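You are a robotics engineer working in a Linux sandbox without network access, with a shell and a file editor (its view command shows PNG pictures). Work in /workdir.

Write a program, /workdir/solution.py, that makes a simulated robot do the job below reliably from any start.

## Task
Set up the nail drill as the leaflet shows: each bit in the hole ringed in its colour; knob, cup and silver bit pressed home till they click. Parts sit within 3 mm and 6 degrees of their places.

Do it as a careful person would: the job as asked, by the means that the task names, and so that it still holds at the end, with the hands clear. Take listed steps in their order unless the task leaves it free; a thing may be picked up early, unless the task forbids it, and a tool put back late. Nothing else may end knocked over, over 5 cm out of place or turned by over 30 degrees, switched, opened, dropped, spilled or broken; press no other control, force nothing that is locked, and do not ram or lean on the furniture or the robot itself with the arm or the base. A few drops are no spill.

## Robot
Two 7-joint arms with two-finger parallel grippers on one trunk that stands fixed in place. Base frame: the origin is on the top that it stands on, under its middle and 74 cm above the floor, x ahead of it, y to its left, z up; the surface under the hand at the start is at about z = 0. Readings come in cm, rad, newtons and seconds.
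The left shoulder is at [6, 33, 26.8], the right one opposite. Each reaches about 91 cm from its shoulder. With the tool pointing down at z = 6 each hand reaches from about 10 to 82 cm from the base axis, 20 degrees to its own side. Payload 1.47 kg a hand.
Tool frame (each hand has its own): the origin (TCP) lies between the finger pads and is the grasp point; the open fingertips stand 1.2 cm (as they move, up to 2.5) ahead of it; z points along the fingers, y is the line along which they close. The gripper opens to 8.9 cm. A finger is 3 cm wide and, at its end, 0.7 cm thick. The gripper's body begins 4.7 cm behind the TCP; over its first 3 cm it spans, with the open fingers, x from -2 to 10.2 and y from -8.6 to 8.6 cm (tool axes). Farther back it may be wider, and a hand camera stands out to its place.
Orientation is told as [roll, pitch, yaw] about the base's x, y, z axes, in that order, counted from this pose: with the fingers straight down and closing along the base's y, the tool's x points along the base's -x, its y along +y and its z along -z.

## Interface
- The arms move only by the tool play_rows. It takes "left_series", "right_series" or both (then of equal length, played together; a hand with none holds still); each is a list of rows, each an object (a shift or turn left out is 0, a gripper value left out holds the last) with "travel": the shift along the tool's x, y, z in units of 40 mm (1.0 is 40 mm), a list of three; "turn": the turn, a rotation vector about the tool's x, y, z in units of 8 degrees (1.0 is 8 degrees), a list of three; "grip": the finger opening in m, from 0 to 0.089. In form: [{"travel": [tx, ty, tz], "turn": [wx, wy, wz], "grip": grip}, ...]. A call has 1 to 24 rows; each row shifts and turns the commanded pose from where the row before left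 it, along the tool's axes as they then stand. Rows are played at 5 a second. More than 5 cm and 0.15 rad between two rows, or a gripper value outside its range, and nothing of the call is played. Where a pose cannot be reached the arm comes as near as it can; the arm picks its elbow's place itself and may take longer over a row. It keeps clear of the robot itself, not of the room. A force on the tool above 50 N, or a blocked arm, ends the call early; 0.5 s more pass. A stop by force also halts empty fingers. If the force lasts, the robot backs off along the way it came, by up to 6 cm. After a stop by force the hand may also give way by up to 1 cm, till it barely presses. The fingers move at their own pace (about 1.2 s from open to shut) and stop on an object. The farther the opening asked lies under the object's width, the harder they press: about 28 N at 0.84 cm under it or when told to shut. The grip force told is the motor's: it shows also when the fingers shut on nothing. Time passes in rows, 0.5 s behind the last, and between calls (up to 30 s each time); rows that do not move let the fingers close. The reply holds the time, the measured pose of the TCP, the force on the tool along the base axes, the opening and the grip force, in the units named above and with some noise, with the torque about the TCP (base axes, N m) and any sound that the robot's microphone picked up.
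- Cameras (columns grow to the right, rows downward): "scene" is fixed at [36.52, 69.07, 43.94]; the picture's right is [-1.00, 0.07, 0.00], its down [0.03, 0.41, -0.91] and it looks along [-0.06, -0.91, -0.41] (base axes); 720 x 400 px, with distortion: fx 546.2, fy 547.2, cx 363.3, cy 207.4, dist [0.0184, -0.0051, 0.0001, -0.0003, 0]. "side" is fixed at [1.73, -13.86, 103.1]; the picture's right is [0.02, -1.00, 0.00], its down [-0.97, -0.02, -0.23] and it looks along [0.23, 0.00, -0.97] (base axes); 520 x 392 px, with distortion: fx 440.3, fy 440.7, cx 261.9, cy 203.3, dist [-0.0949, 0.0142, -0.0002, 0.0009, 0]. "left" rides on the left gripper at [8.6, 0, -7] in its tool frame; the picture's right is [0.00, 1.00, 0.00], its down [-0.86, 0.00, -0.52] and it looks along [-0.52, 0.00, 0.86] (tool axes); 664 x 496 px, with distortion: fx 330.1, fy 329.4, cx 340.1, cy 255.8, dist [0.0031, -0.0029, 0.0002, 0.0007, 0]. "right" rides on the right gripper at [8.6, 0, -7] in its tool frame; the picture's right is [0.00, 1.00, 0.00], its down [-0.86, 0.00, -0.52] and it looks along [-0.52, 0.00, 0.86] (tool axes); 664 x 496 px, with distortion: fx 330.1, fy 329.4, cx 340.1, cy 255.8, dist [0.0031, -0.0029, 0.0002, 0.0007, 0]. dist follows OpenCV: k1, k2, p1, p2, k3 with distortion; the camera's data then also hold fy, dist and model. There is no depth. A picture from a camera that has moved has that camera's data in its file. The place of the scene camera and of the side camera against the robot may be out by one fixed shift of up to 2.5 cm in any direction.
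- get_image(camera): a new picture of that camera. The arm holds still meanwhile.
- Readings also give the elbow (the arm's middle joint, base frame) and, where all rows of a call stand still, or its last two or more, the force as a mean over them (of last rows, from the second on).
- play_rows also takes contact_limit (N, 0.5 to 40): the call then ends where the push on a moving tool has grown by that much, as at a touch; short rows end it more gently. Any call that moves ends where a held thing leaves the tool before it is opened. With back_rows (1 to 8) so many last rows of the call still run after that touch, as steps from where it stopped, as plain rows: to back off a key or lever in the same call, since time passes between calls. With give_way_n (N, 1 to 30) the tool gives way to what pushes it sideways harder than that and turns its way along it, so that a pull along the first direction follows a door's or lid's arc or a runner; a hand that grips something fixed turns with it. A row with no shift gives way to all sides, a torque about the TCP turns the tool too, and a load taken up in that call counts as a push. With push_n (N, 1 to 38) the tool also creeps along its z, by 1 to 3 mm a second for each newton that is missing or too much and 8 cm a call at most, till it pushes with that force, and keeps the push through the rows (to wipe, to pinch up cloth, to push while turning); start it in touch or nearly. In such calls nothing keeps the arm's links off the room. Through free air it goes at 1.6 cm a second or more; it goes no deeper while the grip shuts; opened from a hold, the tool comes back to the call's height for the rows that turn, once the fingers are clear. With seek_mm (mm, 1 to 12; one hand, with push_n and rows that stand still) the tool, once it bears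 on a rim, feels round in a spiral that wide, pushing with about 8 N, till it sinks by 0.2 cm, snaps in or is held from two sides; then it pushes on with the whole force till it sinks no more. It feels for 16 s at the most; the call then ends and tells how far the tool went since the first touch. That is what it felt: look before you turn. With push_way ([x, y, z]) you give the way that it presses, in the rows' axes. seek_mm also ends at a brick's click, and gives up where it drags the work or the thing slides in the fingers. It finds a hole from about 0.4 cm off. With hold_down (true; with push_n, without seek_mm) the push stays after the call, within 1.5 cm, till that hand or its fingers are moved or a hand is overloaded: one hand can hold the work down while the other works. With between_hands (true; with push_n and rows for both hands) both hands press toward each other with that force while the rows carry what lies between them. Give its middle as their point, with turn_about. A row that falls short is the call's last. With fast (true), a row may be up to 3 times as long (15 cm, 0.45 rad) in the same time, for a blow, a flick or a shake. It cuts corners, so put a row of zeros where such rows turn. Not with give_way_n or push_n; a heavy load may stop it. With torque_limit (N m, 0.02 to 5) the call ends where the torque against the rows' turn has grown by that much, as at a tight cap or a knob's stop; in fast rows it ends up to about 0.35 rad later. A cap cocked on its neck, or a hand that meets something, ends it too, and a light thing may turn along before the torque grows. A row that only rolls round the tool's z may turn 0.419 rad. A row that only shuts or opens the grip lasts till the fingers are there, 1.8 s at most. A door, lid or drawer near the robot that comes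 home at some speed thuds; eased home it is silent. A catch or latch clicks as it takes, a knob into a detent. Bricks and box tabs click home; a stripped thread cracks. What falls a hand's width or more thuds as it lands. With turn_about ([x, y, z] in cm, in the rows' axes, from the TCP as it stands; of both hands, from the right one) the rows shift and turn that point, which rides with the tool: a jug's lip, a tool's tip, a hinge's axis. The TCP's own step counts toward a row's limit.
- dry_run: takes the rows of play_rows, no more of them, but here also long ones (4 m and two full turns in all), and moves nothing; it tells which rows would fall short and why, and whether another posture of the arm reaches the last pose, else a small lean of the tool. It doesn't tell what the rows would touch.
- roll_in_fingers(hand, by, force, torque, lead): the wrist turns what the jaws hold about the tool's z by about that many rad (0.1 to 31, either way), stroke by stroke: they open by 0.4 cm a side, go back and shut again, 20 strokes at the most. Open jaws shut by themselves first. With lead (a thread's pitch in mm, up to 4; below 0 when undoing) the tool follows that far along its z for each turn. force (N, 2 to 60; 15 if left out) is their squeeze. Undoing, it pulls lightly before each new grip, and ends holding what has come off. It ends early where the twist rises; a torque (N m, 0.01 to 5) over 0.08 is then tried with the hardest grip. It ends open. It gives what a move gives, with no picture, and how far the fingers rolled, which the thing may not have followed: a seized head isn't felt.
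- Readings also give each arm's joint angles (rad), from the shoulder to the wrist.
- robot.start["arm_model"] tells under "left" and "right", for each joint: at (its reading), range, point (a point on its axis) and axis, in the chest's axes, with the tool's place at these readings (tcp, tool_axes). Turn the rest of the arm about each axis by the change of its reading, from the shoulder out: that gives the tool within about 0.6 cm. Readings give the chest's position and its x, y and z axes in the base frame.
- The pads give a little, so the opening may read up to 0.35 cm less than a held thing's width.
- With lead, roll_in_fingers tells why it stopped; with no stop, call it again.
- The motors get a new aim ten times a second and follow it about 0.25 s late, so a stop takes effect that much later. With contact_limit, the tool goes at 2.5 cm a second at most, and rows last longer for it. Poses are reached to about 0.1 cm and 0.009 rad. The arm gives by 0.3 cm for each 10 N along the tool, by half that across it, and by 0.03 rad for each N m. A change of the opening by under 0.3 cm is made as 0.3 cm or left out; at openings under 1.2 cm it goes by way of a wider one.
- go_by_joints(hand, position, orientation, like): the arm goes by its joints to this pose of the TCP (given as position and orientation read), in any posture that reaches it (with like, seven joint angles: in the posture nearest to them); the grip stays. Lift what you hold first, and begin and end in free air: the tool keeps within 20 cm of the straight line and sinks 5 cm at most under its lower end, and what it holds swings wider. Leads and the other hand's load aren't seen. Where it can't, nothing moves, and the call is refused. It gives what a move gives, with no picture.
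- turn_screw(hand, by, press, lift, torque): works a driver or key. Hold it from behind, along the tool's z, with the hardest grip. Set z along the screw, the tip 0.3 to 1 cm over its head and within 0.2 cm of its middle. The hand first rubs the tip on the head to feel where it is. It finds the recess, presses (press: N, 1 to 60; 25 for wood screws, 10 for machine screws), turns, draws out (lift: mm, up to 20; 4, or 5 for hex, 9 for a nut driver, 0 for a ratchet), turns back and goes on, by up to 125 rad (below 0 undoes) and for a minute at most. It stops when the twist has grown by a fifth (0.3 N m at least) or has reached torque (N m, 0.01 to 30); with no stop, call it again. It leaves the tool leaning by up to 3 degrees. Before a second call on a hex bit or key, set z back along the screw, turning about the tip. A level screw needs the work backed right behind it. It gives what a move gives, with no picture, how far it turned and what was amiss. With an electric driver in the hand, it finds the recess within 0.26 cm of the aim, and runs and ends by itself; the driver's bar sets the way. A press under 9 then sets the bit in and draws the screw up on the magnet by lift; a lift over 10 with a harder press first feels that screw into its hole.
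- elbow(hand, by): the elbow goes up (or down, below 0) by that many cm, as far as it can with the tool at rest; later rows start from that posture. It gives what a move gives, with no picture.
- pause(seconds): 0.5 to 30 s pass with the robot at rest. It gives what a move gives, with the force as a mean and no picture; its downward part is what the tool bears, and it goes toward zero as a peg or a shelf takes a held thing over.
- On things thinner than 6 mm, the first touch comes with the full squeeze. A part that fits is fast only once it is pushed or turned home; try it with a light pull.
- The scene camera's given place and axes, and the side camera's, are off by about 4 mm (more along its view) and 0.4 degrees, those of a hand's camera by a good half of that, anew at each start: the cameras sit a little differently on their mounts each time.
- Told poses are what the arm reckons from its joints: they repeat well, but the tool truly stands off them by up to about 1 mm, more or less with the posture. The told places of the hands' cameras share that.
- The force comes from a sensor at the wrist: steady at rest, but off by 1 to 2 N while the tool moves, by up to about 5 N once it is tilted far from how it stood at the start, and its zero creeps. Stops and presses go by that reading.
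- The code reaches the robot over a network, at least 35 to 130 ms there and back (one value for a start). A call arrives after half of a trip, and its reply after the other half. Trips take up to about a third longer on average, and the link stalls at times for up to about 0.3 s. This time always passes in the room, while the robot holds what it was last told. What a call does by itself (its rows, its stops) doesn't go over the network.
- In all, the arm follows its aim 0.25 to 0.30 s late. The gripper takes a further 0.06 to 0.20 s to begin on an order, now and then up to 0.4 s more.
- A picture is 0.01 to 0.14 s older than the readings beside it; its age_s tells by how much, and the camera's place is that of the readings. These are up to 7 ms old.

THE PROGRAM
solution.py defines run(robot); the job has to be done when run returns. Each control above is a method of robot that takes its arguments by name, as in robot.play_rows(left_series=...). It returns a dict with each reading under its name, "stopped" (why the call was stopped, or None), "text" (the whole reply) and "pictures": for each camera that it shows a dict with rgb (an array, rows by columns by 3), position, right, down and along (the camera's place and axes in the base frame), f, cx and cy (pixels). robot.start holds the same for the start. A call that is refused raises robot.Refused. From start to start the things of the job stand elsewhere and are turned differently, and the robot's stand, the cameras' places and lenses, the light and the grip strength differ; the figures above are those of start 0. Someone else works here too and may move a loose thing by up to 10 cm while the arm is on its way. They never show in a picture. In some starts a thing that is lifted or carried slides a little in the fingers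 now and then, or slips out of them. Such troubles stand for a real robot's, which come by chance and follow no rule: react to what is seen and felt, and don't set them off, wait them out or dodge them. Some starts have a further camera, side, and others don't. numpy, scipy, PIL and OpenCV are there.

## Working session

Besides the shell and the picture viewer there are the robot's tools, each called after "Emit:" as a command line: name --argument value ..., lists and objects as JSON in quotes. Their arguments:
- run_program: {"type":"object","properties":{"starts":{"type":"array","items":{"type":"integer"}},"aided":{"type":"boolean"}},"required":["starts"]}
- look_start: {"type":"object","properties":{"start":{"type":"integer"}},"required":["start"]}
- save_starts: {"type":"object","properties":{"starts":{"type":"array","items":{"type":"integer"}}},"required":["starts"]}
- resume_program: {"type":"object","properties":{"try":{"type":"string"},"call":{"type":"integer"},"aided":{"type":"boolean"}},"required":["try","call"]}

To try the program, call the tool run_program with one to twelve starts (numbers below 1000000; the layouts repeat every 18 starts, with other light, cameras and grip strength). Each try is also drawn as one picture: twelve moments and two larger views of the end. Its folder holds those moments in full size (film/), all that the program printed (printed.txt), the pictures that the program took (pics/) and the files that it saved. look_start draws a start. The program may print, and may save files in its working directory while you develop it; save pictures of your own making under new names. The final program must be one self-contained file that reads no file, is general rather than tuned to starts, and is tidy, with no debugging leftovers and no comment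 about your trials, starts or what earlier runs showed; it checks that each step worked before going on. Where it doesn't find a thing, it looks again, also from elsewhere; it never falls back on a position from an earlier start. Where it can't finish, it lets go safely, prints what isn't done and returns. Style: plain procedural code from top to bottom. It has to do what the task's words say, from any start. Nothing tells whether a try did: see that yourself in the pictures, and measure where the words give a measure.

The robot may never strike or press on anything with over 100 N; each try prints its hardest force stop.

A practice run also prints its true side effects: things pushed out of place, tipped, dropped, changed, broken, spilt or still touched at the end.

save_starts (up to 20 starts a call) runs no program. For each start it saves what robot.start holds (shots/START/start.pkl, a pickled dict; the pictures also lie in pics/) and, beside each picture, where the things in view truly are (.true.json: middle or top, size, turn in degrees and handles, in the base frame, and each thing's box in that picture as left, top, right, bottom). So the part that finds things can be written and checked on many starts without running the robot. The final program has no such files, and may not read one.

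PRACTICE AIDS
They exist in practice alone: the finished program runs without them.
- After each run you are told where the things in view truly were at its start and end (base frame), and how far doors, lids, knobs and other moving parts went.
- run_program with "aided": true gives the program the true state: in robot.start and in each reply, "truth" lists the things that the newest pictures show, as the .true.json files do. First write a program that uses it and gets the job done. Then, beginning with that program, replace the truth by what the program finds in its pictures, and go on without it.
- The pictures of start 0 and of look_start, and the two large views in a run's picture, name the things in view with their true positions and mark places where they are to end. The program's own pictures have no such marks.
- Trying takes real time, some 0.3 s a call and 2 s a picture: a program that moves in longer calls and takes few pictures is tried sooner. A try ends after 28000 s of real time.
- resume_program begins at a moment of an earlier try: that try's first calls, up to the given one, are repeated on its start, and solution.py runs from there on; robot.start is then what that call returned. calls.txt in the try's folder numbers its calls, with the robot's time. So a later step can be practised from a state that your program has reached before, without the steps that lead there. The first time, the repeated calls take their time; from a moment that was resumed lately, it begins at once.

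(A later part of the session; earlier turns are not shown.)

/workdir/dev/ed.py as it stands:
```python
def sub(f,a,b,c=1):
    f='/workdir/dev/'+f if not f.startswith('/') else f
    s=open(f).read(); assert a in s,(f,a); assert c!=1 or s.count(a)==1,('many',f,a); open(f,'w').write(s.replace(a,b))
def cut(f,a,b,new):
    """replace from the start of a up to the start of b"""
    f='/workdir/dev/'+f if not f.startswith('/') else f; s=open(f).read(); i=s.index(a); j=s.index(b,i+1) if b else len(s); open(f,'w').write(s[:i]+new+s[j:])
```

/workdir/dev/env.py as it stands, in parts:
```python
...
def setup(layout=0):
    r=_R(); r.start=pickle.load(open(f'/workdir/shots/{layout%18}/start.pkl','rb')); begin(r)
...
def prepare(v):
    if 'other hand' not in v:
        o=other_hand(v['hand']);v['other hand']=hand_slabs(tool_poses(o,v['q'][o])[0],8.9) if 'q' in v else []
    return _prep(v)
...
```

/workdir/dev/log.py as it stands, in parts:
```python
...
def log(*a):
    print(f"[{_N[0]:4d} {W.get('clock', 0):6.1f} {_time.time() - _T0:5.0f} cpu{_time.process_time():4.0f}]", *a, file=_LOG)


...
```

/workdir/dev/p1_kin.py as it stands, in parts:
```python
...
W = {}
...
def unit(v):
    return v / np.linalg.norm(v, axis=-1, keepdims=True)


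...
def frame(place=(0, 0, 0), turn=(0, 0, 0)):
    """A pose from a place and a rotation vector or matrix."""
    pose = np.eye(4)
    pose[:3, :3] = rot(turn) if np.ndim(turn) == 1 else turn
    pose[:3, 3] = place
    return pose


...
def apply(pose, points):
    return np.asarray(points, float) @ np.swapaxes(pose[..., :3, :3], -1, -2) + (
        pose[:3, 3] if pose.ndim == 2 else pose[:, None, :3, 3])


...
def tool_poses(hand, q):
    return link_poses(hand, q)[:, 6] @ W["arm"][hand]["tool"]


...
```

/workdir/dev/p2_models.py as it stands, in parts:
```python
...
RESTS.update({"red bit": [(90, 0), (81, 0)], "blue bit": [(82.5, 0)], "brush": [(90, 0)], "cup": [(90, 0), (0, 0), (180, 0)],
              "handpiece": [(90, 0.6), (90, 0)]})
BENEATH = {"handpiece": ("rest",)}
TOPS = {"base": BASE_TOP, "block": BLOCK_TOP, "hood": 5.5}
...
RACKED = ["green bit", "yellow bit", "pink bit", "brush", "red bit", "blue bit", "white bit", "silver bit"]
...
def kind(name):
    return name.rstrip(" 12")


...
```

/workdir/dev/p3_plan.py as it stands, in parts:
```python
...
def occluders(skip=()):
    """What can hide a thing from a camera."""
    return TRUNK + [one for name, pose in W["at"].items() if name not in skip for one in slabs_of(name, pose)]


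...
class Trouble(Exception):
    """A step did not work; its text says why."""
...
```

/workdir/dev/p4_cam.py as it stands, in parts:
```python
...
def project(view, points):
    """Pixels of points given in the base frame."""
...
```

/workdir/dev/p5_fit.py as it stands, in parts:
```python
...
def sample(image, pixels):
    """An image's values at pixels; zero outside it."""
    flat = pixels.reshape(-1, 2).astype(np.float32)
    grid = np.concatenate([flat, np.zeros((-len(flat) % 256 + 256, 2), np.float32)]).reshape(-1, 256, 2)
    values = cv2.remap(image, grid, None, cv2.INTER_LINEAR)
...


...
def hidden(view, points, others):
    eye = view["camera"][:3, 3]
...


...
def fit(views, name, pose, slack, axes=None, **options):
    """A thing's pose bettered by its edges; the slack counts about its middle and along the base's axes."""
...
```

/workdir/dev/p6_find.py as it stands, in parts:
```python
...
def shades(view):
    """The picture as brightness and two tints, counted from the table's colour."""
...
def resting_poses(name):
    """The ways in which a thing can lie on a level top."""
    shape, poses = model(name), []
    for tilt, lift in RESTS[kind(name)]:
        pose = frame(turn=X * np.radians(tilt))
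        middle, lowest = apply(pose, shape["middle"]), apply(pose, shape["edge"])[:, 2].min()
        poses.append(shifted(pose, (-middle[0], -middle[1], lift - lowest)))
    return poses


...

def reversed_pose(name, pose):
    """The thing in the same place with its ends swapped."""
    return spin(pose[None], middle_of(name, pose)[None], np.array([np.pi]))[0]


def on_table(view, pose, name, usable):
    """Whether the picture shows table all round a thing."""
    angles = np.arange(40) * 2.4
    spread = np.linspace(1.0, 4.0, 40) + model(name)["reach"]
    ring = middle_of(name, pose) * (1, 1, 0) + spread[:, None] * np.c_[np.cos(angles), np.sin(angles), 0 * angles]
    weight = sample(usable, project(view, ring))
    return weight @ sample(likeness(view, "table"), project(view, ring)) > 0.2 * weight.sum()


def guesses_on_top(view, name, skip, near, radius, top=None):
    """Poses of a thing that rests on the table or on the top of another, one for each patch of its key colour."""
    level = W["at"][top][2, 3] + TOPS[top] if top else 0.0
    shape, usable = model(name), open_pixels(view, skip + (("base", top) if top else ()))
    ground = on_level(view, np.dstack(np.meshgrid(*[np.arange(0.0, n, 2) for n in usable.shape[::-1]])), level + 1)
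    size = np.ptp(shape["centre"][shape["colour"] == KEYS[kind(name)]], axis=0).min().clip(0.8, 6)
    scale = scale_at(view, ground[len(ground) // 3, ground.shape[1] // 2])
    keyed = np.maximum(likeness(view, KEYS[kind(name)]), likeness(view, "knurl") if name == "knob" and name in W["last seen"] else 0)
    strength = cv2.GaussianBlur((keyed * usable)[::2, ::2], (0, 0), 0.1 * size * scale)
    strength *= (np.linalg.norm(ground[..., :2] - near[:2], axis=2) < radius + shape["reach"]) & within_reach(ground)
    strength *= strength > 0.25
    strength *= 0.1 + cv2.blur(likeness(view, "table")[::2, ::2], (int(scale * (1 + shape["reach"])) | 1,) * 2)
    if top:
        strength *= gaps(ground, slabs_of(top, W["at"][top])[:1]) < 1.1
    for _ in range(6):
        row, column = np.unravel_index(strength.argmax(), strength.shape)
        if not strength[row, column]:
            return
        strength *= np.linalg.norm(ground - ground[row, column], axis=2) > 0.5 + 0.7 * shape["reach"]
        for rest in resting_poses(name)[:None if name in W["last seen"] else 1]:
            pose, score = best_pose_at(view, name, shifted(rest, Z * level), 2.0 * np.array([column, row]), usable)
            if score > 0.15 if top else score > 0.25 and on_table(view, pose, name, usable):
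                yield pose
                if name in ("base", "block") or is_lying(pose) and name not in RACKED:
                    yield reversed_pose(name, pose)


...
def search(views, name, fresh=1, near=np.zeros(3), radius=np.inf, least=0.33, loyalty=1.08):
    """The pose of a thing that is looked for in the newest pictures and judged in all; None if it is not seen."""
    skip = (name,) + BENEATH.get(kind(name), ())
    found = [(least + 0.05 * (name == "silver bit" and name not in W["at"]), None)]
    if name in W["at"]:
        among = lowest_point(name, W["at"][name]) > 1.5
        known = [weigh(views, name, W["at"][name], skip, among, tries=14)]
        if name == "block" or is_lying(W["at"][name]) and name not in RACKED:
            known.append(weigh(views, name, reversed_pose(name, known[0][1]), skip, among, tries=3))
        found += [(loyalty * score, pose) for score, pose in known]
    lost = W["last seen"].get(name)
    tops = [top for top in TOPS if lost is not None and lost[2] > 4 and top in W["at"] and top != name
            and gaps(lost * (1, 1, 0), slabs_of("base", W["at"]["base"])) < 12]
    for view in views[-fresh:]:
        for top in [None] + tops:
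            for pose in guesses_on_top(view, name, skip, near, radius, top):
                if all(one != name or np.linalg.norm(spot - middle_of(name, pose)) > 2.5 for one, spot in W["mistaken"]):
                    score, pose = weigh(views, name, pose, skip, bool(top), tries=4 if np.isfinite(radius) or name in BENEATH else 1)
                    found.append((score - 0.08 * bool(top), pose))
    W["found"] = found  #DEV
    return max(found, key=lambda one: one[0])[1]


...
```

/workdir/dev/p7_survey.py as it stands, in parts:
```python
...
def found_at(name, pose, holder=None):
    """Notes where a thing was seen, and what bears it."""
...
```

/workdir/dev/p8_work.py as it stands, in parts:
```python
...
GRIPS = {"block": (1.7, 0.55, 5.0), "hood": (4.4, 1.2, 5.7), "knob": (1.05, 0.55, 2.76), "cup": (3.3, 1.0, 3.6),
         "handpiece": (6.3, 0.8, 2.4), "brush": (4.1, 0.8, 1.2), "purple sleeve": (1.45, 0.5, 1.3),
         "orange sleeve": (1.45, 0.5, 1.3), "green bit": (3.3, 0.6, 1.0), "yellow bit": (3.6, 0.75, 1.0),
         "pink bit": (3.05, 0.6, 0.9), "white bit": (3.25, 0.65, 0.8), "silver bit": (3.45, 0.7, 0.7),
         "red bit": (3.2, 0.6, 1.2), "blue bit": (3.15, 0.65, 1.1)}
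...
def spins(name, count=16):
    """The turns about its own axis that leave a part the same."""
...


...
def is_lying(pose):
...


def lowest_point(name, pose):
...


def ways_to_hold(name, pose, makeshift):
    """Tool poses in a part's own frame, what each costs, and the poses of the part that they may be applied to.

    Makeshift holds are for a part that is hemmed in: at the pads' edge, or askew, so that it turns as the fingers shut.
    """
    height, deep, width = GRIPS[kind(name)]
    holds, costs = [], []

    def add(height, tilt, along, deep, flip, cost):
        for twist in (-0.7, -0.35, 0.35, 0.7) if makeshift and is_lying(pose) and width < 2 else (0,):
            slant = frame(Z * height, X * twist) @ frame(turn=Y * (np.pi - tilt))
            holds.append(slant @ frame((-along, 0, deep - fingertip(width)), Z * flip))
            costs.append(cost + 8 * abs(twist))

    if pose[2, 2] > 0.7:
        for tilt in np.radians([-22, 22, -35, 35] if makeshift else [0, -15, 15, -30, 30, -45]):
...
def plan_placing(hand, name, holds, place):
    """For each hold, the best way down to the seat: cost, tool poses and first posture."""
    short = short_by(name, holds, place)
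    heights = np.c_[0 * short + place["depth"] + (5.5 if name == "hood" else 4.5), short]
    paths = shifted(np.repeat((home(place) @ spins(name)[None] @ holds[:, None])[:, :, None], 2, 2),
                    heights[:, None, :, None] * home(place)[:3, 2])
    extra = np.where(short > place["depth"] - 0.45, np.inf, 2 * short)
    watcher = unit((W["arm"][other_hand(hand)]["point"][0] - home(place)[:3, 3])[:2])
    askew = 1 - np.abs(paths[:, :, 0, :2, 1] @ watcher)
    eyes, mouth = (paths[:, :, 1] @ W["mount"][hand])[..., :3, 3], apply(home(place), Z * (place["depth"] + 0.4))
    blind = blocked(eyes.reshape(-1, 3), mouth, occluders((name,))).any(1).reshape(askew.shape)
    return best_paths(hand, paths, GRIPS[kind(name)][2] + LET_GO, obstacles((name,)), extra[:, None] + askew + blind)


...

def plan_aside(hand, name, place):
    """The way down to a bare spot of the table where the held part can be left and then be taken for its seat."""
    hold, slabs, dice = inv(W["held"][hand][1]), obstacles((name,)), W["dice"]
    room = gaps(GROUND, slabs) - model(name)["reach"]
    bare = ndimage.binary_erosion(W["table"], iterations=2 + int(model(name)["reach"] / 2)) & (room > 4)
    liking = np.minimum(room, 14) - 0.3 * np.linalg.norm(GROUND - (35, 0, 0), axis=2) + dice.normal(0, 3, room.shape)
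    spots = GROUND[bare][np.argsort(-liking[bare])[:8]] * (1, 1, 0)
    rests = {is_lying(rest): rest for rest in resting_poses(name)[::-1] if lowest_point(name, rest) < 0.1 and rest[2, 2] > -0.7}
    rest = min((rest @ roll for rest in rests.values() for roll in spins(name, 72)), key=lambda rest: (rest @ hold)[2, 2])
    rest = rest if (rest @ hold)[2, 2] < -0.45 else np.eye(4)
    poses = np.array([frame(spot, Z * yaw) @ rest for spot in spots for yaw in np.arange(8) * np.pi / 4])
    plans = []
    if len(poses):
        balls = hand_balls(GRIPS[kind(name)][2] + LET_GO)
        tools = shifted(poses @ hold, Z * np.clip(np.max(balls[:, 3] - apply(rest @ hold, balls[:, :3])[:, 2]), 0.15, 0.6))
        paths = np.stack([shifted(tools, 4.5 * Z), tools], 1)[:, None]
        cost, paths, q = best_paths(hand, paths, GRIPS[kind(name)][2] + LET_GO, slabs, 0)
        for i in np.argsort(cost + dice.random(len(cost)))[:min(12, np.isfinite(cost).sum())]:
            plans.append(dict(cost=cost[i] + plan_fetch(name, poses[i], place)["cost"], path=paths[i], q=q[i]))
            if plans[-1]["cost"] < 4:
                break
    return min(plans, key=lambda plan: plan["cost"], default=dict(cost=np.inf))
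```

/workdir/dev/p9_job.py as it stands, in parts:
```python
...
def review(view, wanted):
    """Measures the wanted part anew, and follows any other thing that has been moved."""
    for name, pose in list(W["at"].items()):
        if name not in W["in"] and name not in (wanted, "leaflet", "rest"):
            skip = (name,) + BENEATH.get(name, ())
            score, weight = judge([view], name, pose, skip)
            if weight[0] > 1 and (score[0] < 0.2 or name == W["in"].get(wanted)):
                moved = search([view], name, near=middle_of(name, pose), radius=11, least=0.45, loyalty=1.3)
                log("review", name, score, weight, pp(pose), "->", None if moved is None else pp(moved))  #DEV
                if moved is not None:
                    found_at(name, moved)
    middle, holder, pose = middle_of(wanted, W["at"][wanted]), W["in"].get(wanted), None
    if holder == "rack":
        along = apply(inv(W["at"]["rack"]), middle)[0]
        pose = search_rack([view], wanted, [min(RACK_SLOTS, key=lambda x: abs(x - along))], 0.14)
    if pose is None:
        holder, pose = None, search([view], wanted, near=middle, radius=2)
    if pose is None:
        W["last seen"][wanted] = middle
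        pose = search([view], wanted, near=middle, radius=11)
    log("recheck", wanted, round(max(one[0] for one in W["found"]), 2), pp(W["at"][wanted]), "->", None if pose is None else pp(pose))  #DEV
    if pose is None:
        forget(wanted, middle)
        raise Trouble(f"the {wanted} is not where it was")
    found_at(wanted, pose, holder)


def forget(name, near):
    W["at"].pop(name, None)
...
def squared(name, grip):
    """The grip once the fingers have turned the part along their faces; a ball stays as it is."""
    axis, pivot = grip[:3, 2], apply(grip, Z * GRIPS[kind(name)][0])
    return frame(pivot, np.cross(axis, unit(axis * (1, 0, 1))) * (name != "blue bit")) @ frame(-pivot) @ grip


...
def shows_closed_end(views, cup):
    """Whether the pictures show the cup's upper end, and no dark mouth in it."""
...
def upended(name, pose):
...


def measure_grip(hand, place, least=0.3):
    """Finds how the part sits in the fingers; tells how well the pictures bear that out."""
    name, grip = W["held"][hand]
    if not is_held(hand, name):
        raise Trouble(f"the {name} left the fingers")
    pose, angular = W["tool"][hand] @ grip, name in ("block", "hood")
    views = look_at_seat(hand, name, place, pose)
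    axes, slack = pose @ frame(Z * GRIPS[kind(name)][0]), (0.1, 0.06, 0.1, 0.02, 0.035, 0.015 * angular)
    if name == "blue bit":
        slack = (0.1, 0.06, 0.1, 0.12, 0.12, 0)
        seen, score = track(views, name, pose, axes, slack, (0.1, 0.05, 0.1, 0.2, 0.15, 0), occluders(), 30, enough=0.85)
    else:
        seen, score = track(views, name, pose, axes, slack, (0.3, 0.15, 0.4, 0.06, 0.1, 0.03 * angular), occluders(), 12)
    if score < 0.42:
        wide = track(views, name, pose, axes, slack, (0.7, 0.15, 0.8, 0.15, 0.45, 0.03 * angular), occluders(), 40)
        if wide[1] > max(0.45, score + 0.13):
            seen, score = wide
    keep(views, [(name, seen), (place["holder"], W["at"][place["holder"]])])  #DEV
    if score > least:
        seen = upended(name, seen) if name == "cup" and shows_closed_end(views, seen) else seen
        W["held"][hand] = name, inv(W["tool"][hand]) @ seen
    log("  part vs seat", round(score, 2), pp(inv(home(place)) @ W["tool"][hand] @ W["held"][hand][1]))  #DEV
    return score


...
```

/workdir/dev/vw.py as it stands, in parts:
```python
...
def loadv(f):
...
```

```bash
cd /workdir && cat dev/p4_cam.py dev/p5_fit.py; sed -n 1,75p dev/p1_kin.py
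```

```text
# ---------------------------------------------------------------- pictures

def told_camera(picture):
    axes = np.column_stack([picture["right"], picture["down"], picture["along"]])
    return frame(picture["position"], Rotation.from_matrix(axes).as_matrix())


def finger_mask(view, grow):
    """The pixels that the fingers of the camera's own hand cover."""
    mask = np.zeros(view["rgb"].shape[:2], np.uint8)
    shape = model("finger")
    knuckle = [(x, y, z) for x in (-1.5, 1.5) for y, z in ((-4.1, 0.3), (-4.1, 1.7), (-7, 0.2), (-7, 4.4), (-5.6, 3.2))]
    for pose in finger_poses(view["width"]):
        for points in [shape["edge"][shape["edge owner"] == i] for i in range(3)] + [knuckle]:
            pixels = project(view, apply(view["tool"] @ pose, points))
            cv2.fillConvexPoly(mask, cv2.convexHull(np.round(pixels * 8).astype(np.int32)), 1, shift=3)
    mask[440:] = 1
    return cv2.dilate(mask, np.ones((2 * grow + 1, 2 * grow + 1), np.uint8)) > 0


def prepare(view):
    """Adds a smoothed picture of even brightness, and the pixels that are free of the fingers."""
    smooth = cv2.GaussianBlur(view["rgb"].astype(np.float32), (0, 0), 0.7)
    view["smooth"] = smooth * np.float32(150 / np.percentile(smooth[::4, ::4].max(2), 65))
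    free = ~finger_mask(view, 3)
    free[:4], free[-4:], free[:, :4], free[:, -4:] = False, False, False, False
    view["free"] = free.astype(np.float32)
    return view


def look(hand):
    """A new picture of a hand's camera, with all that is needed to measure in it."""
    picture = W["robot"].get_image(camera=hand)["pictures"][hand]
    tool = told_camera(picture) @ inv(W["told mount"][hand])
    other = other_hand(hand)
    return prepare({"hand": hand, "rgb": np.asarray(picture["rgb"]), "tool": tool, "camera": tool @ W["mount"][hand],
                    "focal": np.array([picture["f"], picture.get("fy", picture["f"])]),
                    "centre": np.array([picture["cx"], picture["cy"]]), "dist": picture.get("dist", np.zeros(5)),
                    "width": W["width"][hand], "q": dict(W["q"]),
                    "other hand": hand_slabs(W["tool"][other], W["width"][other])})


def project(view, points):
    """Pixels of points given in the base frame."""
    local = (points - view["camera"][:3, 3]) @ view["camera"][:3, :3]
    x, y = (np.clip(local[..., i] / np.maximum(local[..., 2], 0.01), -3, 3) for i in range(2))
    k1, k2, p1, p2 = view["dist"][:4]
    r2 = np.minimum(x * x + y * y, 2.5)
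    gain = 1 + k1 * r2 + k2 * r2 * r2 + 2 * p1 * y + 2 * p2 * x
    return np.stack([x * gain + p2 * r2, y * gain + p1 * r2], -1) * view["focal"] + view["centre"]


def on_level(view, pixels, height):
    """Where the rays of pixels meet a level plane."""
    flat = (pixels - view["centre"]) / view["focal"]
    rays = np.concatenate([flat, np.ones(flat.shape[:-1] + (1,))], -1) @ view["camera"][:3, :3].T
    eye = view["camera"][:3, 3]
    return eye + rays * ((height - eye[2]) / np.minimum(rays[..., 2], -0.05))[..., None]


def viewpoints(hand, eye, target, count=12):
    """Tool poses that put the camera at the eye, looking at the target, with the picture turned every way."""
    camera = axis_frame(eye, np.subtract(target, eye))
    mount = frame(turn=-0.17 * X) @ inv(W["mount"][hand])
    return np.array([camera @ frame(turn=Z * 2 * np.pi * i / count) @ mount for i in range(count)])


def stand_at(hand, tools, extra=0.0, reserved=()):
    """Brings the tool to the handiest of several poses in free air; tells whether one was in reach."""
    slabs = obstacles() + list(reserved)
    wrists = apply(tools, [-25 * Z])[:, 0]
    fits = (np.minimum(*hand_gaps(tools, W["width"][hand], slabs)) > 3) & (gaps(wrists, slabs) > 5)
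    fits &= np.linalg.norm(wrists - W["arm"][hand]["point"][0], axis=1) < 70
    extra = np.where(fits, extra, np.inf)
    waiting = np.argsort(extra)[:fits.sum()]
    cost, q, toil = np.full(len(tools), np.inf), np.zeros((len(tools), 7)), np.zeros(len(tools))
    for failures in range(10):
        while len(waiting) and extra[waiting[0]] + 0.7 + failures < np.min(cost + failures * toil):
            these, waiting = waiting[:60], waiting[60:]
            cost[these], q[these] = postures(hand, tools[these, None], slabs)
            cramped = np.clip(5 - arm_room(hand, q[these], slabs), 0, 5)
            cost[these] += extra[these] + cramped
            toil[these] = 0.4 * cramped + 0.6 * np.linalg.norm((q[these] - W["q"][hand])[:, :6], axis=1)
        best = np.argmin(cost + failures * toil)
        if not np.isfinite(cost[best]):
            break
        try:
            travel(hand, q[best])
            return True
        except Trouble as trouble:
            log("stand_at", trouble)  #DEV
            cost[np.linalg.norm(q[:, :4] - q[best, :4], axis=1) < 0.5] = np.inf
    return False


def begin(robot):
    W.update(robot=robot, tool={}, q={}, width={}, clicks=0, faults=[], mistaken=[], held={}, at={}, walls=[], dice=np.random.default_rng(0))
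    W.update({"table colour": {}, "in": {}, "views": [], "last seen": {}, "park": {}})
    W.update({postures: {hand: [] for hand in HANDS} for postures in ("been", "refused", "failed")})
    W.update(unseen=np.ones(GROUND.shape[:2]), table=np.zeros(GROUND.shape[:2], bool))
    read_arms(robot.start)
    note(robot.start)
    W["told mount"] = {hand: inv(W["tool"][hand]) @ told_camera(robot.start["pictures"][hand]) for hand in HANDS}
    W["mount"] = dict(W["told mount"])


# ---------------------------------------------------------------- measuring by edges

SIDES = np.array([X, Y, Z, (X + Y) / 2 ** 0.5, (X - Y) / 2 ** 0.5])


def blocked(points, eye, slabs, grow=0.0):
    """Which slabs stand between each point and the eye."""
    slabs = np.array(slabs, np.float32).reshape(-1, 16)
    planes = (SIDES @ slabs[:, :12].reshape(-1, 3, 4)).astype(np.float32)
    corner = (slabs[:, 12] + slabs[:, 13] - 2 * slabs[:, 15]) / 2 ** 0.5 + slabs[:, 15]
    half = np.c_[slabs[:, 12:15], corner, corner] + np.float32(grow)
    points = np.asarray(points, np.float32)
    enter, leave = np.zeros((len(points), len(slabs)), np.float32), np.ones((len(points), len(slabs)), np.float32)
    for i in range(len(SIDES)):
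        here = points @ planes[:, i, :3].T + planes[:, i, 3]
        rate = 1 / (eye.astype(np.float32) @ planes[:, i, :3].T + planes[:, i, 3] - here + np.float32(1e-6))
        middle, span = -here * rate, half[:, i] * np.abs(rate)
        enter, leave = np.maximum(enter, middle - span), np.minimum(leave, middle + span)
    return enter < leave


def slabs_of(name, pose):
    return [slab(pose @ place, size, rounding) for place, size, rounding in model(name)["bulk"]]


def sample(image, pixels):
    """An image's values at pixels; zero outside it."""
    flat = pixels.reshape(-1, 2).astype(np.float32)
    grid = np.concatenate([flat, np.zeros((-len(flat) % 256 + 256, 2), np.float32)]).reshape(-1, 256, 2)
    values = cv2.remap(image, grid, None, cv2.INTER_LINEAR)
    return values.reshape(grid.size // 2, -1)[:len(flat)].reshape(pixels.shape[:-1] + image.shape[2:])


def self_hidden(name, points, owners, eye):
    """Which points on the pieces of a thing its other pieces hide; all in the thing's own frame."""
    own = blocked(points, eye, model(name)["slabs"], -0.02)
    own[np.arange(len(points)), owners] = False
    return own.any(1)


def hidden(view, points, others):
    eye = view["camera"][:3, 3]
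    return blocked(points + 0.1 * unit(eye - points), eye, list(others) + view["other hand"], 0.03).any(1)


def contours(view, name, pose, others=()):
    """Points on the edges of a thing that a view shows, and their steps along the edge."""
    shape = model(name)
    eye = apply(inv(pose), view["camera"][:3, 3])
    one, two = (np.sum((eye - shape["edge"]) * shape[side], 1) > 0 for side in ("one", "two"))
    shown = np.flatnonzero((one != two) | (one & shape["sharp"]))
    shown = shown[~self_hidden(name, shape["edge"][shown], shape["edge owner"][shown], eye)]
    points = apply(pose, shape["edge"][shown])
    shown = shown[~hidden(view, points, others) & (sample(view["free"], project(view, points)) > 0.99)]
    return shape["edge"][shown], shape["along"][shown]


def edge_offsets(view, points, steps, span):
    """How far off its point the nearest clear edge runs, across the expected one; in pixels."""
    pixels = project(view, points)
    along = project(view, points + steps / 2) - project(view, points - steps / 2)
    length = np.linalg.norm(along, axis=1) + 1e-9
    along /= length[:, None]
    across = along[:, ::-1] * (1, -1)
    offsets = np.arange(-span - 1.5, span + 1.6, 0.5)
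    line = pixels[:, None] + offsets[:, None] * across[:, None]
    values = sum(sample(view["smooth"], line + k * np.clip(length / 3, 0.7, 3)[:, None, None] * along[:, None])
                 for k in (-1, 0, 1)) / 3
    slope = np.linalg.norm(values[:, 2:] - values[:, :-2], axis=2)
    offsets = offsets[1:-1]
    peak = (slope[:, 1:-1] >= slope[:, 2:]) & (slope[:, 1:-1] > slope[:, :-2])
    liking = peak * np.minimum(slope[:, 1:-1], 9) ** 0.7 * np.exp(-0.5 * (offsets[1:-1] / (0.8 * span)) ** 2)
    best, row = liking.argmax(1) + 1, np.arange(len(points))
    before, top, after = slope[row, best - 1], slope[row, best], slope[row, best + 1]
    offset = offsets[best] + 0.25 * np.clip((before - after) / np.minimum(before - 2 * top + after, -1e-6), -1, 1)
    clear = np.clip((top - 1.0) / 4, 0, 1) * peak.any(1)
    return pixels, across, offset, clear, np.minimum(length, 8)


def align(sights, slack, axes, others=(), spans=(5, 3, 2, 2)):
    """The one motion that lays the edges of things on those in the pictures.

    Each sight is a view, a name and a pose; slack tells how far they may shift along and turn about the axes.
    Also gives the share of the edges that the pictures bear out, and their length in pixels.
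    """
    slack, change, motion = np.array(slack, float), np.zeros(6), np.eye(4)
    nudges = [axes @ frame(*np.split(1e-3 * one, 2)) @ inv(axes) for one in np.eye(6)]
    for span in spans:
        rows, misses, weights, borne, total = [np.zeros((0, 6))], [], [], 0, 0
        for view, name, pose in sights:
            pose = motion @ pose
            local, steps = contours(view, name, pose, others)
            if len(local):
                points = apply(pose, local)
                pixels, across, offset, clear, length = edge_offsets(view, points, steps @ pose[:3, :3].T, span)
                rows.append(np.column_stack([np.sum((project(view, apply(nudge, points)) - pixels) * across, 1) * 1e3
                                             for nudge in nudges]) * slack)
                misses += list(offset)
                weights += list(clear * length / 2)
                borne += np.sum(length * clear * (np.abs(offset) < 1.3))
                total += length.sum()
        rows, misses, step = np.vstack(rows), np.array(misses), np.zeros(6)
        for scale in (span / 2, span / 3, span / 4):
            weight = np.array(weights) / (1 + ((misses - rows @ step) / scale) ** 2)
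            step = np.linalg.solve(rows.T @ (rows * weight[:, None]) + np.eye(6), rows.T @ (weight * misses) - change)
        change += step
        motion = axes @ frame(*np.split(change * slack, 2)) @ inv(axes)
    return motion, borne / max(total, 1), total


def fit(views, name, pose, slack, axes=None, **options):
    """A thing's pose bettered by its edges; the slack counts about its middle and along the base's axes."""
    axes = frame(apply(pose, model(name)["middle"])) if axes is None else axes
    motion, borne, total = align([(view, name, pose) for view in views], slack, axes, **options)
    return motion @ pose, borne, total
"""Sets up the nail drill station as its leaflet shows. Lengths are in cm, angles in rad."""
import cv2
import numpy as np
from scipy import ndimage
from scipy.optimize import linear_sum_assignment
from scipy.spatial.transform import Rotation

HANDS = ("left", "right")
SIDE = {"left": 1, "right": -1}
X, Y, Z = np.eye(3)
TOOL_DOWN = np.diag([-1.0, 1.0, -1.0])
OPEN = 8.9
ELBOW_RESERVE = 0.1
W = {}


# ---------------------------------------------------------------- geometry

def unit(v):
    return v / np.linalg.norm(v, axis=-1, keepdims=True)


def rot(vector):
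    return Rotation.from_rotvec(vector).as_matrix()


def frame(place=(0, 0, 0), turn=(0, 0, 0)):
    """A pose from a place and a rotation vector or matrix."""
    pose = np.eye(4)
    pose[:3, :3] = rot(turn) if np.ndim(turn) == 1 else turn
    pose[:3, 3] = place
    return pose


def axis_frame(place, axis):
    """A pose whose z is the axis and whose y is level."""
    z = unit(np.asarray(axis, float))
    y = unit(np.cross(Z, z)) if abs(z[2]) < 0.999 else unit(np.cross(z, X))
    return frame(place, np.column_stack([np.cross(y, z), y, z]))


def inv(pose):
    return np.linalg.inv(pose)


def apply(pose, points):
    return np.asarray(points, float) @ np.swapaxes(pose[..., :3, :3], -1, -2) + (
        pose[:3, 3] if pose.ndim == 2 else pose[:, None, :3, 3])


def shifted(pose, shift):
    pose = pose.copy()
    pose[..., :3, 3] += shift
    return pose


def turn_between(a, b):
    return Rotation.from_matrix(b[..., :3, :3] @ np.swapaxes(a[..., :3, :3], -1, -2)).as_rotvec()


def between(a, b, share):
    return frame(a[:3, 3] + share * (b[:3, 3] - a[:3, 3]), rot(share * turn_between(a, b)) @ a[:3, :3])


def circle(radius, count=12):
    return radius * rot(np.outer(np.arange(count) * 2 * np.pi / count, Z)) @ X


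def yaw_of(pose):
    return np.arctan2(pose[1, 0], pose[0, 0])


def wrap(angle):
    return (angle + np.pi) % (2 * np.pi) - np.pi
```

```bash
cd /workdir && cat > dev/slips.py <<'E'
import glob,re,sys
for d in sorted(glob.glob('runs/*')):
    name='';out=[]
    L=open(d+'/log.txt').read().split('\n')
    for i,l in enumerate(L):
        m=re.search(r'\] plan ([a-z 12]+?) (left|right)',l)
        if m: name=m.group(1)
        if 'held thing left' in l and 'TROUBLE' not in l:
            pos=re.search(r'\] +(\w+) (\w) (\d+) .*?(\[[-\d., ]+\]) F',l)
            out.append(f"{name}@{l[1:5].strip()} {pos.group(1)} {pos.group(4)}")
    print(d[5:],'END' in ''.join(L[-3:]) and L[-2][30:80], out)
E
python3 dev/slips.py | cut -c1-260
```

```text
020_start10 D [] 0 []
020_start11 D [] 0 []
020_start12 D ['the cup is not pressed home', 'the handpiece i []
020_start13 D [] 0 ['blue bit@111 go_b [47.66, 15.61, 37.82]']
020_start14 False []
020_start15 False []
020_start16 False []
020_start17 D [] 0 []
020_start5 D ['the orange sleeve 2 could not be set in', 'the []
020_start7 D [] 0 []
020_start8 D ['the purple sleeve 1 could not be set in', 'the []
020_start9 D [] 0 []
023_start32 D [] 0 ['block@65 go_b [11.16, 55.72, 15.0]']
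023_start33 D [] 0 []
023_start34 D [] 0 []
023_start37 D [] 0 []
023_start41 D ['the blue bit could not be set in', 'the blue b []
023_start48 D [] 0 ['hood@386 play [40.98, -23.47, 9.82]', 'hood@387 play [40.99, -23.48, 9.83]', 'cup@504 play [31.99, -7.92, 4.86]']
024_start56 D ['the blue bit could not be set in', 'the blue b []
024_start57 D [] 0 []
024_start58 D [] 0 []
024_start59 D [] 0 []
024_start62 D ['the purple sleeve 1 is not found'] 1 ['silver bit@605 play [35.57, 17.25, 10.25]']
024_start70 D [] 0 []
025_start62 False []
026_start62 D ['the purple sleeve 1 is not found', 'dev stop', ['purple sleeve 1@273 go_b [54.21, -46.1, 48.13]']
027_start31 D [] 0 []
027_start32 D [] 0 []
027_start52 D [] 0 ['blue bit@94 go_b [37.01, 15.23, 15.92]']
027_start56 D ['the hood is not found', 'the cup is not found' ['blue bit@121 go_b [32.83, 14.03, 16.88]', 'hood@432 play [42.72, 58.59, 9.86]', 'hood@443 go_b [38.07, 33.87, 18.91]']
027_start62 D [] 0 []
027_start77 D [] 0 []
```

```bash
cd /workdir && cat > dev/t61.py <<'E'
exec(open('/workdir/dev/env.py').read())
def rolls(pose):
    return [pose @ frame(2.75*Z, X*k*np.pi/2) @ frame(-2.75*Z) for k in range(4)]
def band(views, hood):
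    spots=[(x,s*2.85,0) for x in np.linspace(-7,7,15) for s in(1,-1)]+[(s*7.85,y,0) for y in np.linspace(-2,2,5) for s in (1,-1)]
    spots=np.array(spots); normals=np.where(np.abs(spots)>=(7.8,2.8,1),np.sign(spots),0)@hood[:3,:3].T
    tot,wt=0,0
    for view in views:
        strip=apply(hood,(spots[:,None]+np.outer(np.arange(-0.2,1.7,0.1),Z)).reshape(-1,3)).reshape(len(spots),-1,3)
        facing=np.sum(unit(view['camera'][:3,3]-strip[:,0])*normals,1)
        px=project(view,strip)
        ok=(facing>0.15)*(sample(view['free'],px).min(1)>0.9)*~hidden(view,strip[:,4],occluders(('hood',)))
        pink=sample(shades(view),px)[...,1:].sum(-1)
        c=pink[:,2:9].max(1)-np.median(pink[:,11:],1)
        tot+=np.sum(ok*facing*np.clip(c,-0.3,0.3)); wt+=np.sum(ok*facing)
    return tot/(wt+1),wt
for d in sys.argv[1:]:
    setup(int(d.split('start')[1]))
    fs=sorted(glob.glob(d+'/v*.pkl')); n=0
    L=open(d+'/log.txt').read()
    import re
    lo=int(re.search(r'\[ *(\d+)[^\n]*plan hood',L).group(1)); m=re.search(r'\[ *(\d+)[^\n]*plan knob',L); hi=int(m.group(1)) if m else 9999
    for f in fs:
        i=int(f[-8:-4])
        if not lo<=i<=hi: continue
        n+=1
        if n>14: break
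        v=prepare(loadv(f)); W['at']=dict(v['at']); p=W['at'].get('hood'); held=''
        if p is None:
            h=[k for k,x in v['held'].items() if x[0]=='hood']
            if not h: continue
            hand=h[0]; p=(v['tool'] if hand==v['hand'] else tool_poses(hand,v['q'][hand])[0])@v['held'][hand][1]; held='own' if hand==v['hand'] else 'watch'
        p=fit([v],'hood',p,(0.3,0.3,0.1,0.01,0.01,0.05),others=occluders(('hood',)),spans=(8,4,3,2))[0]
        r=np.array([band([v],q) for q in rolls(p)])
        print(d[5:],i,held or ('table' if p[2,3]<1 else 'seated'),r[:,0].round(2),r[:,1].round(0))
E
python3 dev/t61.py runs/027_start56 runs/027_start31 runs/027_start32 runs/027_start52 runs/027_start62 runs/027_start77
```

```text
027_start56 421 table [0. 0. 0. 0.] [0. 0. 0. 0.]
027_start56 428 table [0.   0.02 0.   0.03] [ 0. 12.  0. 12.]
027_start56 438 table [0.   0.02 0.   0.03] [ 0. 12.  0. 12.]
027_start56 449 table [0.   0.26 0.   0.04] [ 0. 12.  0. 12.]
027_start56 458 own [0.   0.   0.   0.24] [0. 4. 0. 4.]
027_start56 459 watch [0.01 0.01 0.04 0.18] [12.  1. 10.  2.]
027_start56 462 own [0.   0.   0.   0.24] [0. 3. 0. 4.]
027_start56 463 watch [0.08 0.01 0.06 0.16] [12.  1. 10.  2.]
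027_start56 469 own [0.   0.   0.   0.23] [0. 3. 0. 4.]
027_start56 470 watch [0.06 0.   0.07 0.11] [12.  1. 10.  2.]
027_start56 472 own [0.   0.01 0.   0.23] [0. 3. 0. 4.]
027_start56 473 watch [0.05 0.   0.07 0.16] [13.  1. 10.  2.]
027_start31 331 table [0. 0. 0. 0.] [0. 0. 0. 0.]
027_start31 336 table [0.   0.03 0.   0.03] [ 0. 12.  0. 12.]
027_start31 344 own [0.   0.01 0.   0.05] [0. 4. 0. 4.]
027_start31 345 watch [0.27 0.01 0.01 0.04] [12.  1. 10.  2.]
027_start31 348 own [0.   0.01 0.   0.06] [0. 4. 0. 4.]
027_start31 349 watch [ 0.25 -0.    0.01  0.02] [12.  1.  9.  2.]
027_start31 351 own [0.   0.01 0.   0.05] [0. 4. 0. 4.]
027_start31 352 watch [0.19 0.01 0.04 0.01] [11.  3. 10.  4.]
027_start31 356 seated [ 0.   -0.04  0.    0.  ] [ 0. 12.  0. 12.]
027_start31 357 seated [0.2  0.01 0.04 0.02] [11.  3. 13.  5.]
027_start32 386 table [0. 0. 0. 0.] [0. 0. 0. 0.]
027_start32 394 table [0.   0.03 0.   0.05] [ 0. 12.  0. 12.]
027_start32 403 own [ 0.   -0.01  0.    0.07] [0. 3. 0. 3.]
027_start32 404 watch [0.28 0.01 0.01 0.01] [12.  1. 10.  2.]
027_start32 407 own [0.   0.05 0.   0.05] [0. 3. 0. 3.]
027_start32 408 watch [ 0.24 -0.    0.01  0.02] [12.  1.  9.  2.]
027_start32 411 own [0.   0.01 0.   0.05] [0. 4. 0. 4.]
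027_start32 412 watch [0.21 0.01 0.04 0.04] [11.  3. 10.  4.]
027_start32 416 seated [ 0.   -0.05  0.    0.03] [ 0. 12.  0. 12.]
027_start32 417 seated [0.21 0.   0.05 0.04] [11.  3. 13.  5.]
027_start52 400 table [0. 0. 0. 0.] [0. 0. 0. 0.]
027_start52 407 table [0.   0.01 0.   0.04] [ 0. 12.  0. 12.]
027_start52 414 own [0.   0.07 0.   0.01] [0. 4. 0. 4.]
027_start52 415 watch [0.27 0.01 0.02 0.01] [11.  2. 10.  1.]
027_start52 418 own [0.   0.03 0.   0.01] [0. 4. 0. 4.]
027_start52 419 watch [ 0.25 -0.    0.   -0.02] [11.  1.  8.  1.]
027_start52 421 own [0.   0.06 0.   0.  ] [0. 4. 0. 4.]
027_start52 422 watch [0.19 0.02 0.06 0.01] [11.  3. 10.  3.]
027_start52 426 seated [ 0.   -0.    0.   -0.06] [ 0. 12.  0. 12.]
027_start52 427 seated [0.2  0.02 0.04 0.01] [11.  4. 13.  4.]
027_start62 353 table [0. 0. 0. 0.] [0. 0. 0. 0.]
027_start62 358 table [0.   0.03 0.   0.04] [ 0. 12.  0. 12.]
027_start62 366 own [0.   0.06 0.   0.01] [0. 4. 0. 4.]
027_start62 367 watch [ 0.28 -0.    0.01  0.02] [12.  2. 10.  1.]
027_start62 370 own [0.   0.04 0.   0.01] [0. 4. 0. 4.]
027_start62 371 watch [ 0.25  0.04 -0.   -0.02] [12.  2.  9.  1.]
027_start62 373 own [0.   0.06 0.   0.01] [0. 4. 0. 4.]
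027_start62 374 watch [0.23 0.03 0.02 0.01] [11.  4. 10.  3.]
027_start62 378 seated [ 0.    0.01  0.   -0.05] [ 0. 12.  0. 12.]
027_start62 379 seated [ 0.22  0.04  0.04 -0.  ] [11.  5. 13.  4.]
027_start77 372 table [0. 0. 0. 0.] [0. 0. 0. 0.]
027_start77 377 table [0.   0.04 0.   0.02] [ 0. 12.  0. 12.]
027_start77 385 own [0.   0.   0.   0.06] [0. 4. 0. 4.]
027_start77 386 watch [ 0.24 -0.01  0.01  0.03] [10.  3.  8.  4.]
027_start77 389 own [0.   0.04 0.   0.05] [0. 4. 0. 4.]
027_start77 390 watch [0.2  0.02 0.02 0.01] [9. 7. 6. 6.]
027_start77 392 own [0.   0.01 0.   0.03] [0. 4. 0. 4.]
027_start77 393 watch [0.18 0.04 0.04 0.01] [7. 7. 6. 6.]
027_start77 397 seated [ 0.   -0.05  0.    0.01] [ 0. 12.  0. 12.]
027_start77 398 seated [0.19 0.03 0.04 0.  ] [ 7.  7. 10.  9.]
```

```bash
cd /workdir && cp dev/p[0-9]_*.py bak/ && cat > /tmp/e1.py <<'E'
exec(open('/workdir/dev/ed.py').read())
sub('p2_models.py','''              "handpiece": [(90, 0.6), (90, 0)]})
''','''              "handpiece": [(90, 0.6), (90, 0)], "hood": [(0, 0), (90, 0)]})
# The quarter turns about its length that leave the hood's outline much the same.
HOOD_ROLLS = np.array([frame(2.75 * Z, X * k * np.pi / 2) @ frame(-2.75 * Z) for k in range(4)])
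''')
sub('p6_find.py','pose = frame(turn=X * np.radians(tilt))','pose = frame(turn=(Y if name == "hood" else X) * np.radians(tilt))')
sub('p6_find.py','''                if name in ("base", "block") or is_lying(pose) and name not in RACKED:
''','''                if name == "base" or has_like_ends(name, pose):
''')
sub('p6_find.py','''        if name == "block" or is_lying(W["at"][name]) and name not in RACKED:
''','''        if has_like_ends(name, W["at"][name]):
''')
sub('p6_find.py','''def reversed_pose(name, pose):
''','''def has_like_ends(name, pose):
    return name == "block" or is_lying(pose) and name not in RACKED + ["hood"]


def reversed_pose(name, pose):
''')
sub('p6_find.py','''def on_table(view, pose, name, usable):
''','''def by_red_band(views, hood, like):
    """The hood's pose, rolled so that its rim is where the pictures show a red band; if in doubt, like another pose."""
    sides = [(x, 2.85, 0) for x in range(-7, 8)] + [(7.85, y, 0) for y in range(-2, 3)]
    rim = np.vstack([sides, np.negative(sides)])
    outward, strips = np.trunc(rim / (7.8, 2.8, 1)), rim[:, None] + np.outer(np.arange(0, 1.65, 0.1), Z)
    scores = []
    for pose in hood @ HOOD_ROLLS:
        points, weights, bands = apply(pose, strips), [], []
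        for view in views:
            pixels = project(view, points)
            facing = np.sum(unit(view["camera"][:3, 3] - points[:, 0]) * (outward @ pose[:3, :3].T), 1)
            shown = (sample(view["free"], pixels).min(1) > 0.9) & ~hidden(view, points[:, 2], occluders(("hood",)))
            pink = sample(shades(view), pixels)[..., 1:].sum(2)
            weights += list(facing * (facing > 0.15) * shown)
            bands += list(np.clip(pink[:, :7].max(1) - np.median(pink[:, 9:], 1), -0.3, 0.3) - 0.12)
        scores.append(np.dot(weights, bands) / (sum(weights) + 2) + pose[:3, 2] @ (0.03 * like[:3, 2] + 0.01 * Z))
    log("  band", np.round(scores, 2))  #DEV
    return hood @ HOOD_ROLLS[np.argmax(scores)]


def on_table(view, pose, name, usable):
''')
sub('p8_work.py','''    height, deep, width = GRIPS[kind(name)]
    holds, costs = [], []
''','''    if name == "hood" and pose[2, 2] < 0.7:
        return corner_holds(pose)
    height, deep, width = GRIPS[kind(name)]
    holds, costs = [], []
''')
sub('p8_work.py','''def ways_to_hold(name, pose, makeshift):
''','''def corner_holds(hood):
    """Holds aslant at an upper corner of the overturned hood, by which it is stood on end and from there on its rim."""
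    roll = HOOD_ROLLS[np.argmax(np.round((hood @ HOOD_ROLLS)[:, 2, 2]))]
    tilts = np.radians([35, 45, 55])
    holds = [roll @ end @ frame((6.9, 0, 4.6), Y * (np.pi + tilt)) @ flip
             for tilt in tilts for end in spins("hood") for flip in spins("hood")]
    return np.array(holds), np.repeat(4 * np.abs(tilts - np.pi / 4), 4), hood[None]


def ways_to_hold(name, pose, makeshift):
''')
sub('p8_work.py','''    extra = np.where(short > place["depth"] - 0.45, np.inf, 2 * short)
''','''    extra = np.where((short > place["depth"] - 0.45) | (np.abs(holds[:, 0, 3]) > 4), np.inf, 2 * short)
''')
sub('p8_work.py','''def plan_aside(hand, name, place):
''','''def rest_for(name, hold):
    """How a part in that hold is best left on the table: so that the hand comes from above."""
    if name == "hood":
        on_rim, on_end = resting_poses(name)
        rests = [on_rim, *(on_end @ spins(name)), *(on_rim @ HOOD_ROLLS)]
    else:
        kinds = {is_lying(rest): rest for rest in resting_poses(name)[::-1] if lowest_point(name, rest) < 0.1 and rest[2, 2] > -0.7}
        rests = sorted((rest @ roll for rest in kinds.values() for roll in spins(name, 72)), key=lambda rest: (rest @ hold)[2, 2])
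    return next((rest for rest in rests if (rest @ hold)[2, 2] < -0.45), np.eye(4))


def plan_aside(hand, name, place):
''')
cut('p8_work.py','''    rests = {is_lying(rest): rest for rest in resting_poses(name)[::-1]''','''    poses = np.array([frame(spot, Z * yaw) @ rest''','''    rest = rest_for(name, hold)
    place = None if name == "hood" and rest[2, 2] < 0.7 else place
''')
sub('p9_job.py','''        raise Trouble(f"the {wanted} is not where it was")
    found_at(wanted, pose, holder)
''','''        raise Trouble(f"the {wanted} is not where it was")
    if wanted == "hood" and wanted in W["last seen"]:
        pose = by_red_band([view], pose, W["at"][wanted])
    found_at(wanted, pose, holder)
''')
sub('p9_job.py','''    return frame(pivot, np.cross(axis, unit(axis * (1, 0, 1))) * (name != "blue bit")) @ frame(-pivot) @ grip
''','''    if name == "blue bit" or abs(axis[1]) > 0.9:
        return grip
    return frame(pivot, np.cross(axis, unit(axis * (1, 0, 1)))) @ frame(-pivot) @ grip
''')
sub('p9_job.py','''        seen = upended(name, seen) if name == "cup" and shows_closed_end(views, seen) else seen
''','''        if name == "cup" and shows_closed_end(views, seen):
            seen = upended(name, seen)
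        if name == "hood" and name in W["last seen"]:
            seen = by_red_band(views, seen, seen)
''')
E
cat dev/ed.py; python3 /tmp/e1.py && sed -n '/^def plan_aside/,$p' dev/p8_work.py; cat dev/fake.py | head -60
```

```text
def sub(f,a,b,c=1):
    f='/workdir/dev/'+f if not f.startswith('/') else f
    s=open(f).read(); assert a in s,(f,a); assert c!=1 or s.count(a)==1,('many',f,a); open(f,'w').write(s.replace(a,b))
def cut(f,a,b,new):
    """replace from the start of a up to the start of b"""
    f='/workdir/dev/'+f if not f.startswith('/') else f; s=open(f).read(); i=s.index(a); j=s.index(b,i+1) if b else len(s); open(f,'w').write(s[:i]+new+s[j:])
def plan_aside(hand, name, place):
    """The way down to a bare spot of the table where the held part can be left and then be taken for its seat."""
    hold, slabs, dice = inv(W["held"][hand][1]), obstacles((name,)), W["dice"]
    room = gaps(GROUND, slabs) - model(name)["reach"]
    bare = ndimage.binary_erosion(W["table"], iterations=2 + int(model(name)["reach"] / 2)) & (room > 4)
    liking = np.minimum(room, 14) - 0.3 * np.linalg.norm(GROUND - (35, 0, 0), axis=2) + dice.normal(0, 3, room.shape)
    spots = GROUND[bare][np.argsort(-liking[bare])[:8]] * (1, 1, 0)
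    rest = rest_for(name, hold)
    place = None if name == "hood" and rest[2, 2] < 0.7 else place
    poses = np.array([frame(spot, Z * yaw) @ rest for spot in spots for yaw in np.arange(8) * np.pi / 4])
    plans = []
    if len(poses):
        balls = hand_balls(GRIPS[kind(name)][2] + LET_GO)
        tools = shifted(poses @ hold, Z * np.clip(np.max(balls[:, 3] - apply(rest @ hold, balls[:, :3])[:, 2]), 0.15, 0.6))
        paths = np.stack([shifted(tools, 4.5 * Z), tools], 1)[:, None]
        cost, paths, q = best_paths(hand, paths, GRIPS[kind(name)][2] + LET_GO, slabs, 0)
        for i in np.argsort(cost + dice.random(len(cost)))[:min(12, np.isfinite(cost).sum())]:
            plans.append(dict(cost=cost[i] + plan_fetch(name, poses[i], place)["cost"], path=paths[i], q=q[i]))
            if plans[-1]["cost"] < 4:
                break
    return min(plans, key=lambda plan: plan["cost"], default=dict(cost=np.inf))
exec(open('/workdir/dev/env.py').read())
VERB=[0]
def log(*a):
    if VERB[0]: print(*a)
def keep(*a): pass
def checkpoint(): pass
COUNT=dict(swing=0)
TOP=[0,0]
def swing(hand,goal):
    if hand in W['held']:
        P=tool_poses(hand,sweep(W['q'][hand],goal))[:,:3,3]; TOP[0]=max(TOP[0],P[:,2].max()); TOP[1]+=np.linalg.norm(np.diff(P,axis=0),axis=1).sum()
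    W['q'][hand]=goal; W['tool'][hand]=tool_poses(hand,goal)[0]; COUNT['swing']+=1; return True
def move(hand,*legs,width=None,**o):
    for goal,_ in legs:
        if o.get('contact_limit') in (7,4) and hand in W['held']:
            n,g=W['held'][hand]; floor=0 if o['contact_limit']==4 else home(SEATS2[n])[2,3]
            goal=shifted(goal,Z*max(0,floor-lowest_point(n,goal@g)))
        q,ok=solve(hand,goal[None],W['q'][hand][None],12)
        if not ok[0]: print('   !! move not reached',hand)
        W['q'][hand]=q[0]; W['tool'][hand]=goal.copy()
    if width is not None: W['width'][hand]=width
    return dict(stopped=None,text='click')
def set_width(hand,w):
    W['width'][hand]=w if w>0 else GRIPS[kind(W['wanted'])][2]
    return dict(stopped=None,text='')
def resumed(r): return None
def play(hand,rows,**o):
    W['clicks']+='push_n' in o
    return dict(stopped=None,text='click')
def look(hand): return None
def look_closely(*a): W["views"]=[None]; return True
def review(view,wanted): W['wanted']=wanted
def measure_grip(hand,place,least=0): return 1
def look_at_seat(*a): return []
def track(views,name,pose,*a): return pose,1
def load(f):
    W['refused']={h:[] for h in HANDS}
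    W.update(pickle.load(open(f,'rb')),views=[])
_route=route
def route(hand,goal,*a):
    t=time.time();w=_route(hand,goal,*a)
    if w is None and VERB[0]:
        sl=obstacles(W["held"].get(hand, ())[:1]);e=np.array([W['q'][hand],goal])
        print('   noroute',hand,e.round(2).tolist(),'room',free_room(hand,e,sl),'arm',arm_room(hand,e,sl),pp(W['tool'][hand]),'->',pp(tool_poses(hand,goal)[0]),round(time.time()-t,1))
        pickle.dump(({k:v for k,v in W.items() if k not in('robot','models','views')},hand,goal),open('/tmp/noroute.pkl','wb'))
        if VERB[0]>1: sys.exit()
    return w
def job(steps):
    for n,p in steps:
        t=time.time();COUNT['swing']=0;TOP[:]=0,0
        try: set_in(n,p)
        except Trouble as e:
            print('FAIL',e);W['held'].clear();W['at'][n]=home(p);W['in'][n]=p['holder']
            for h in HANDS: swing(h,W['park'][h])
        log('time',n,round(time.time()-t,1),COUNT)
def brief(steps):
    global log,print
    out=[];_p=print
    def log(*a):
        k=a[0].strip()
```

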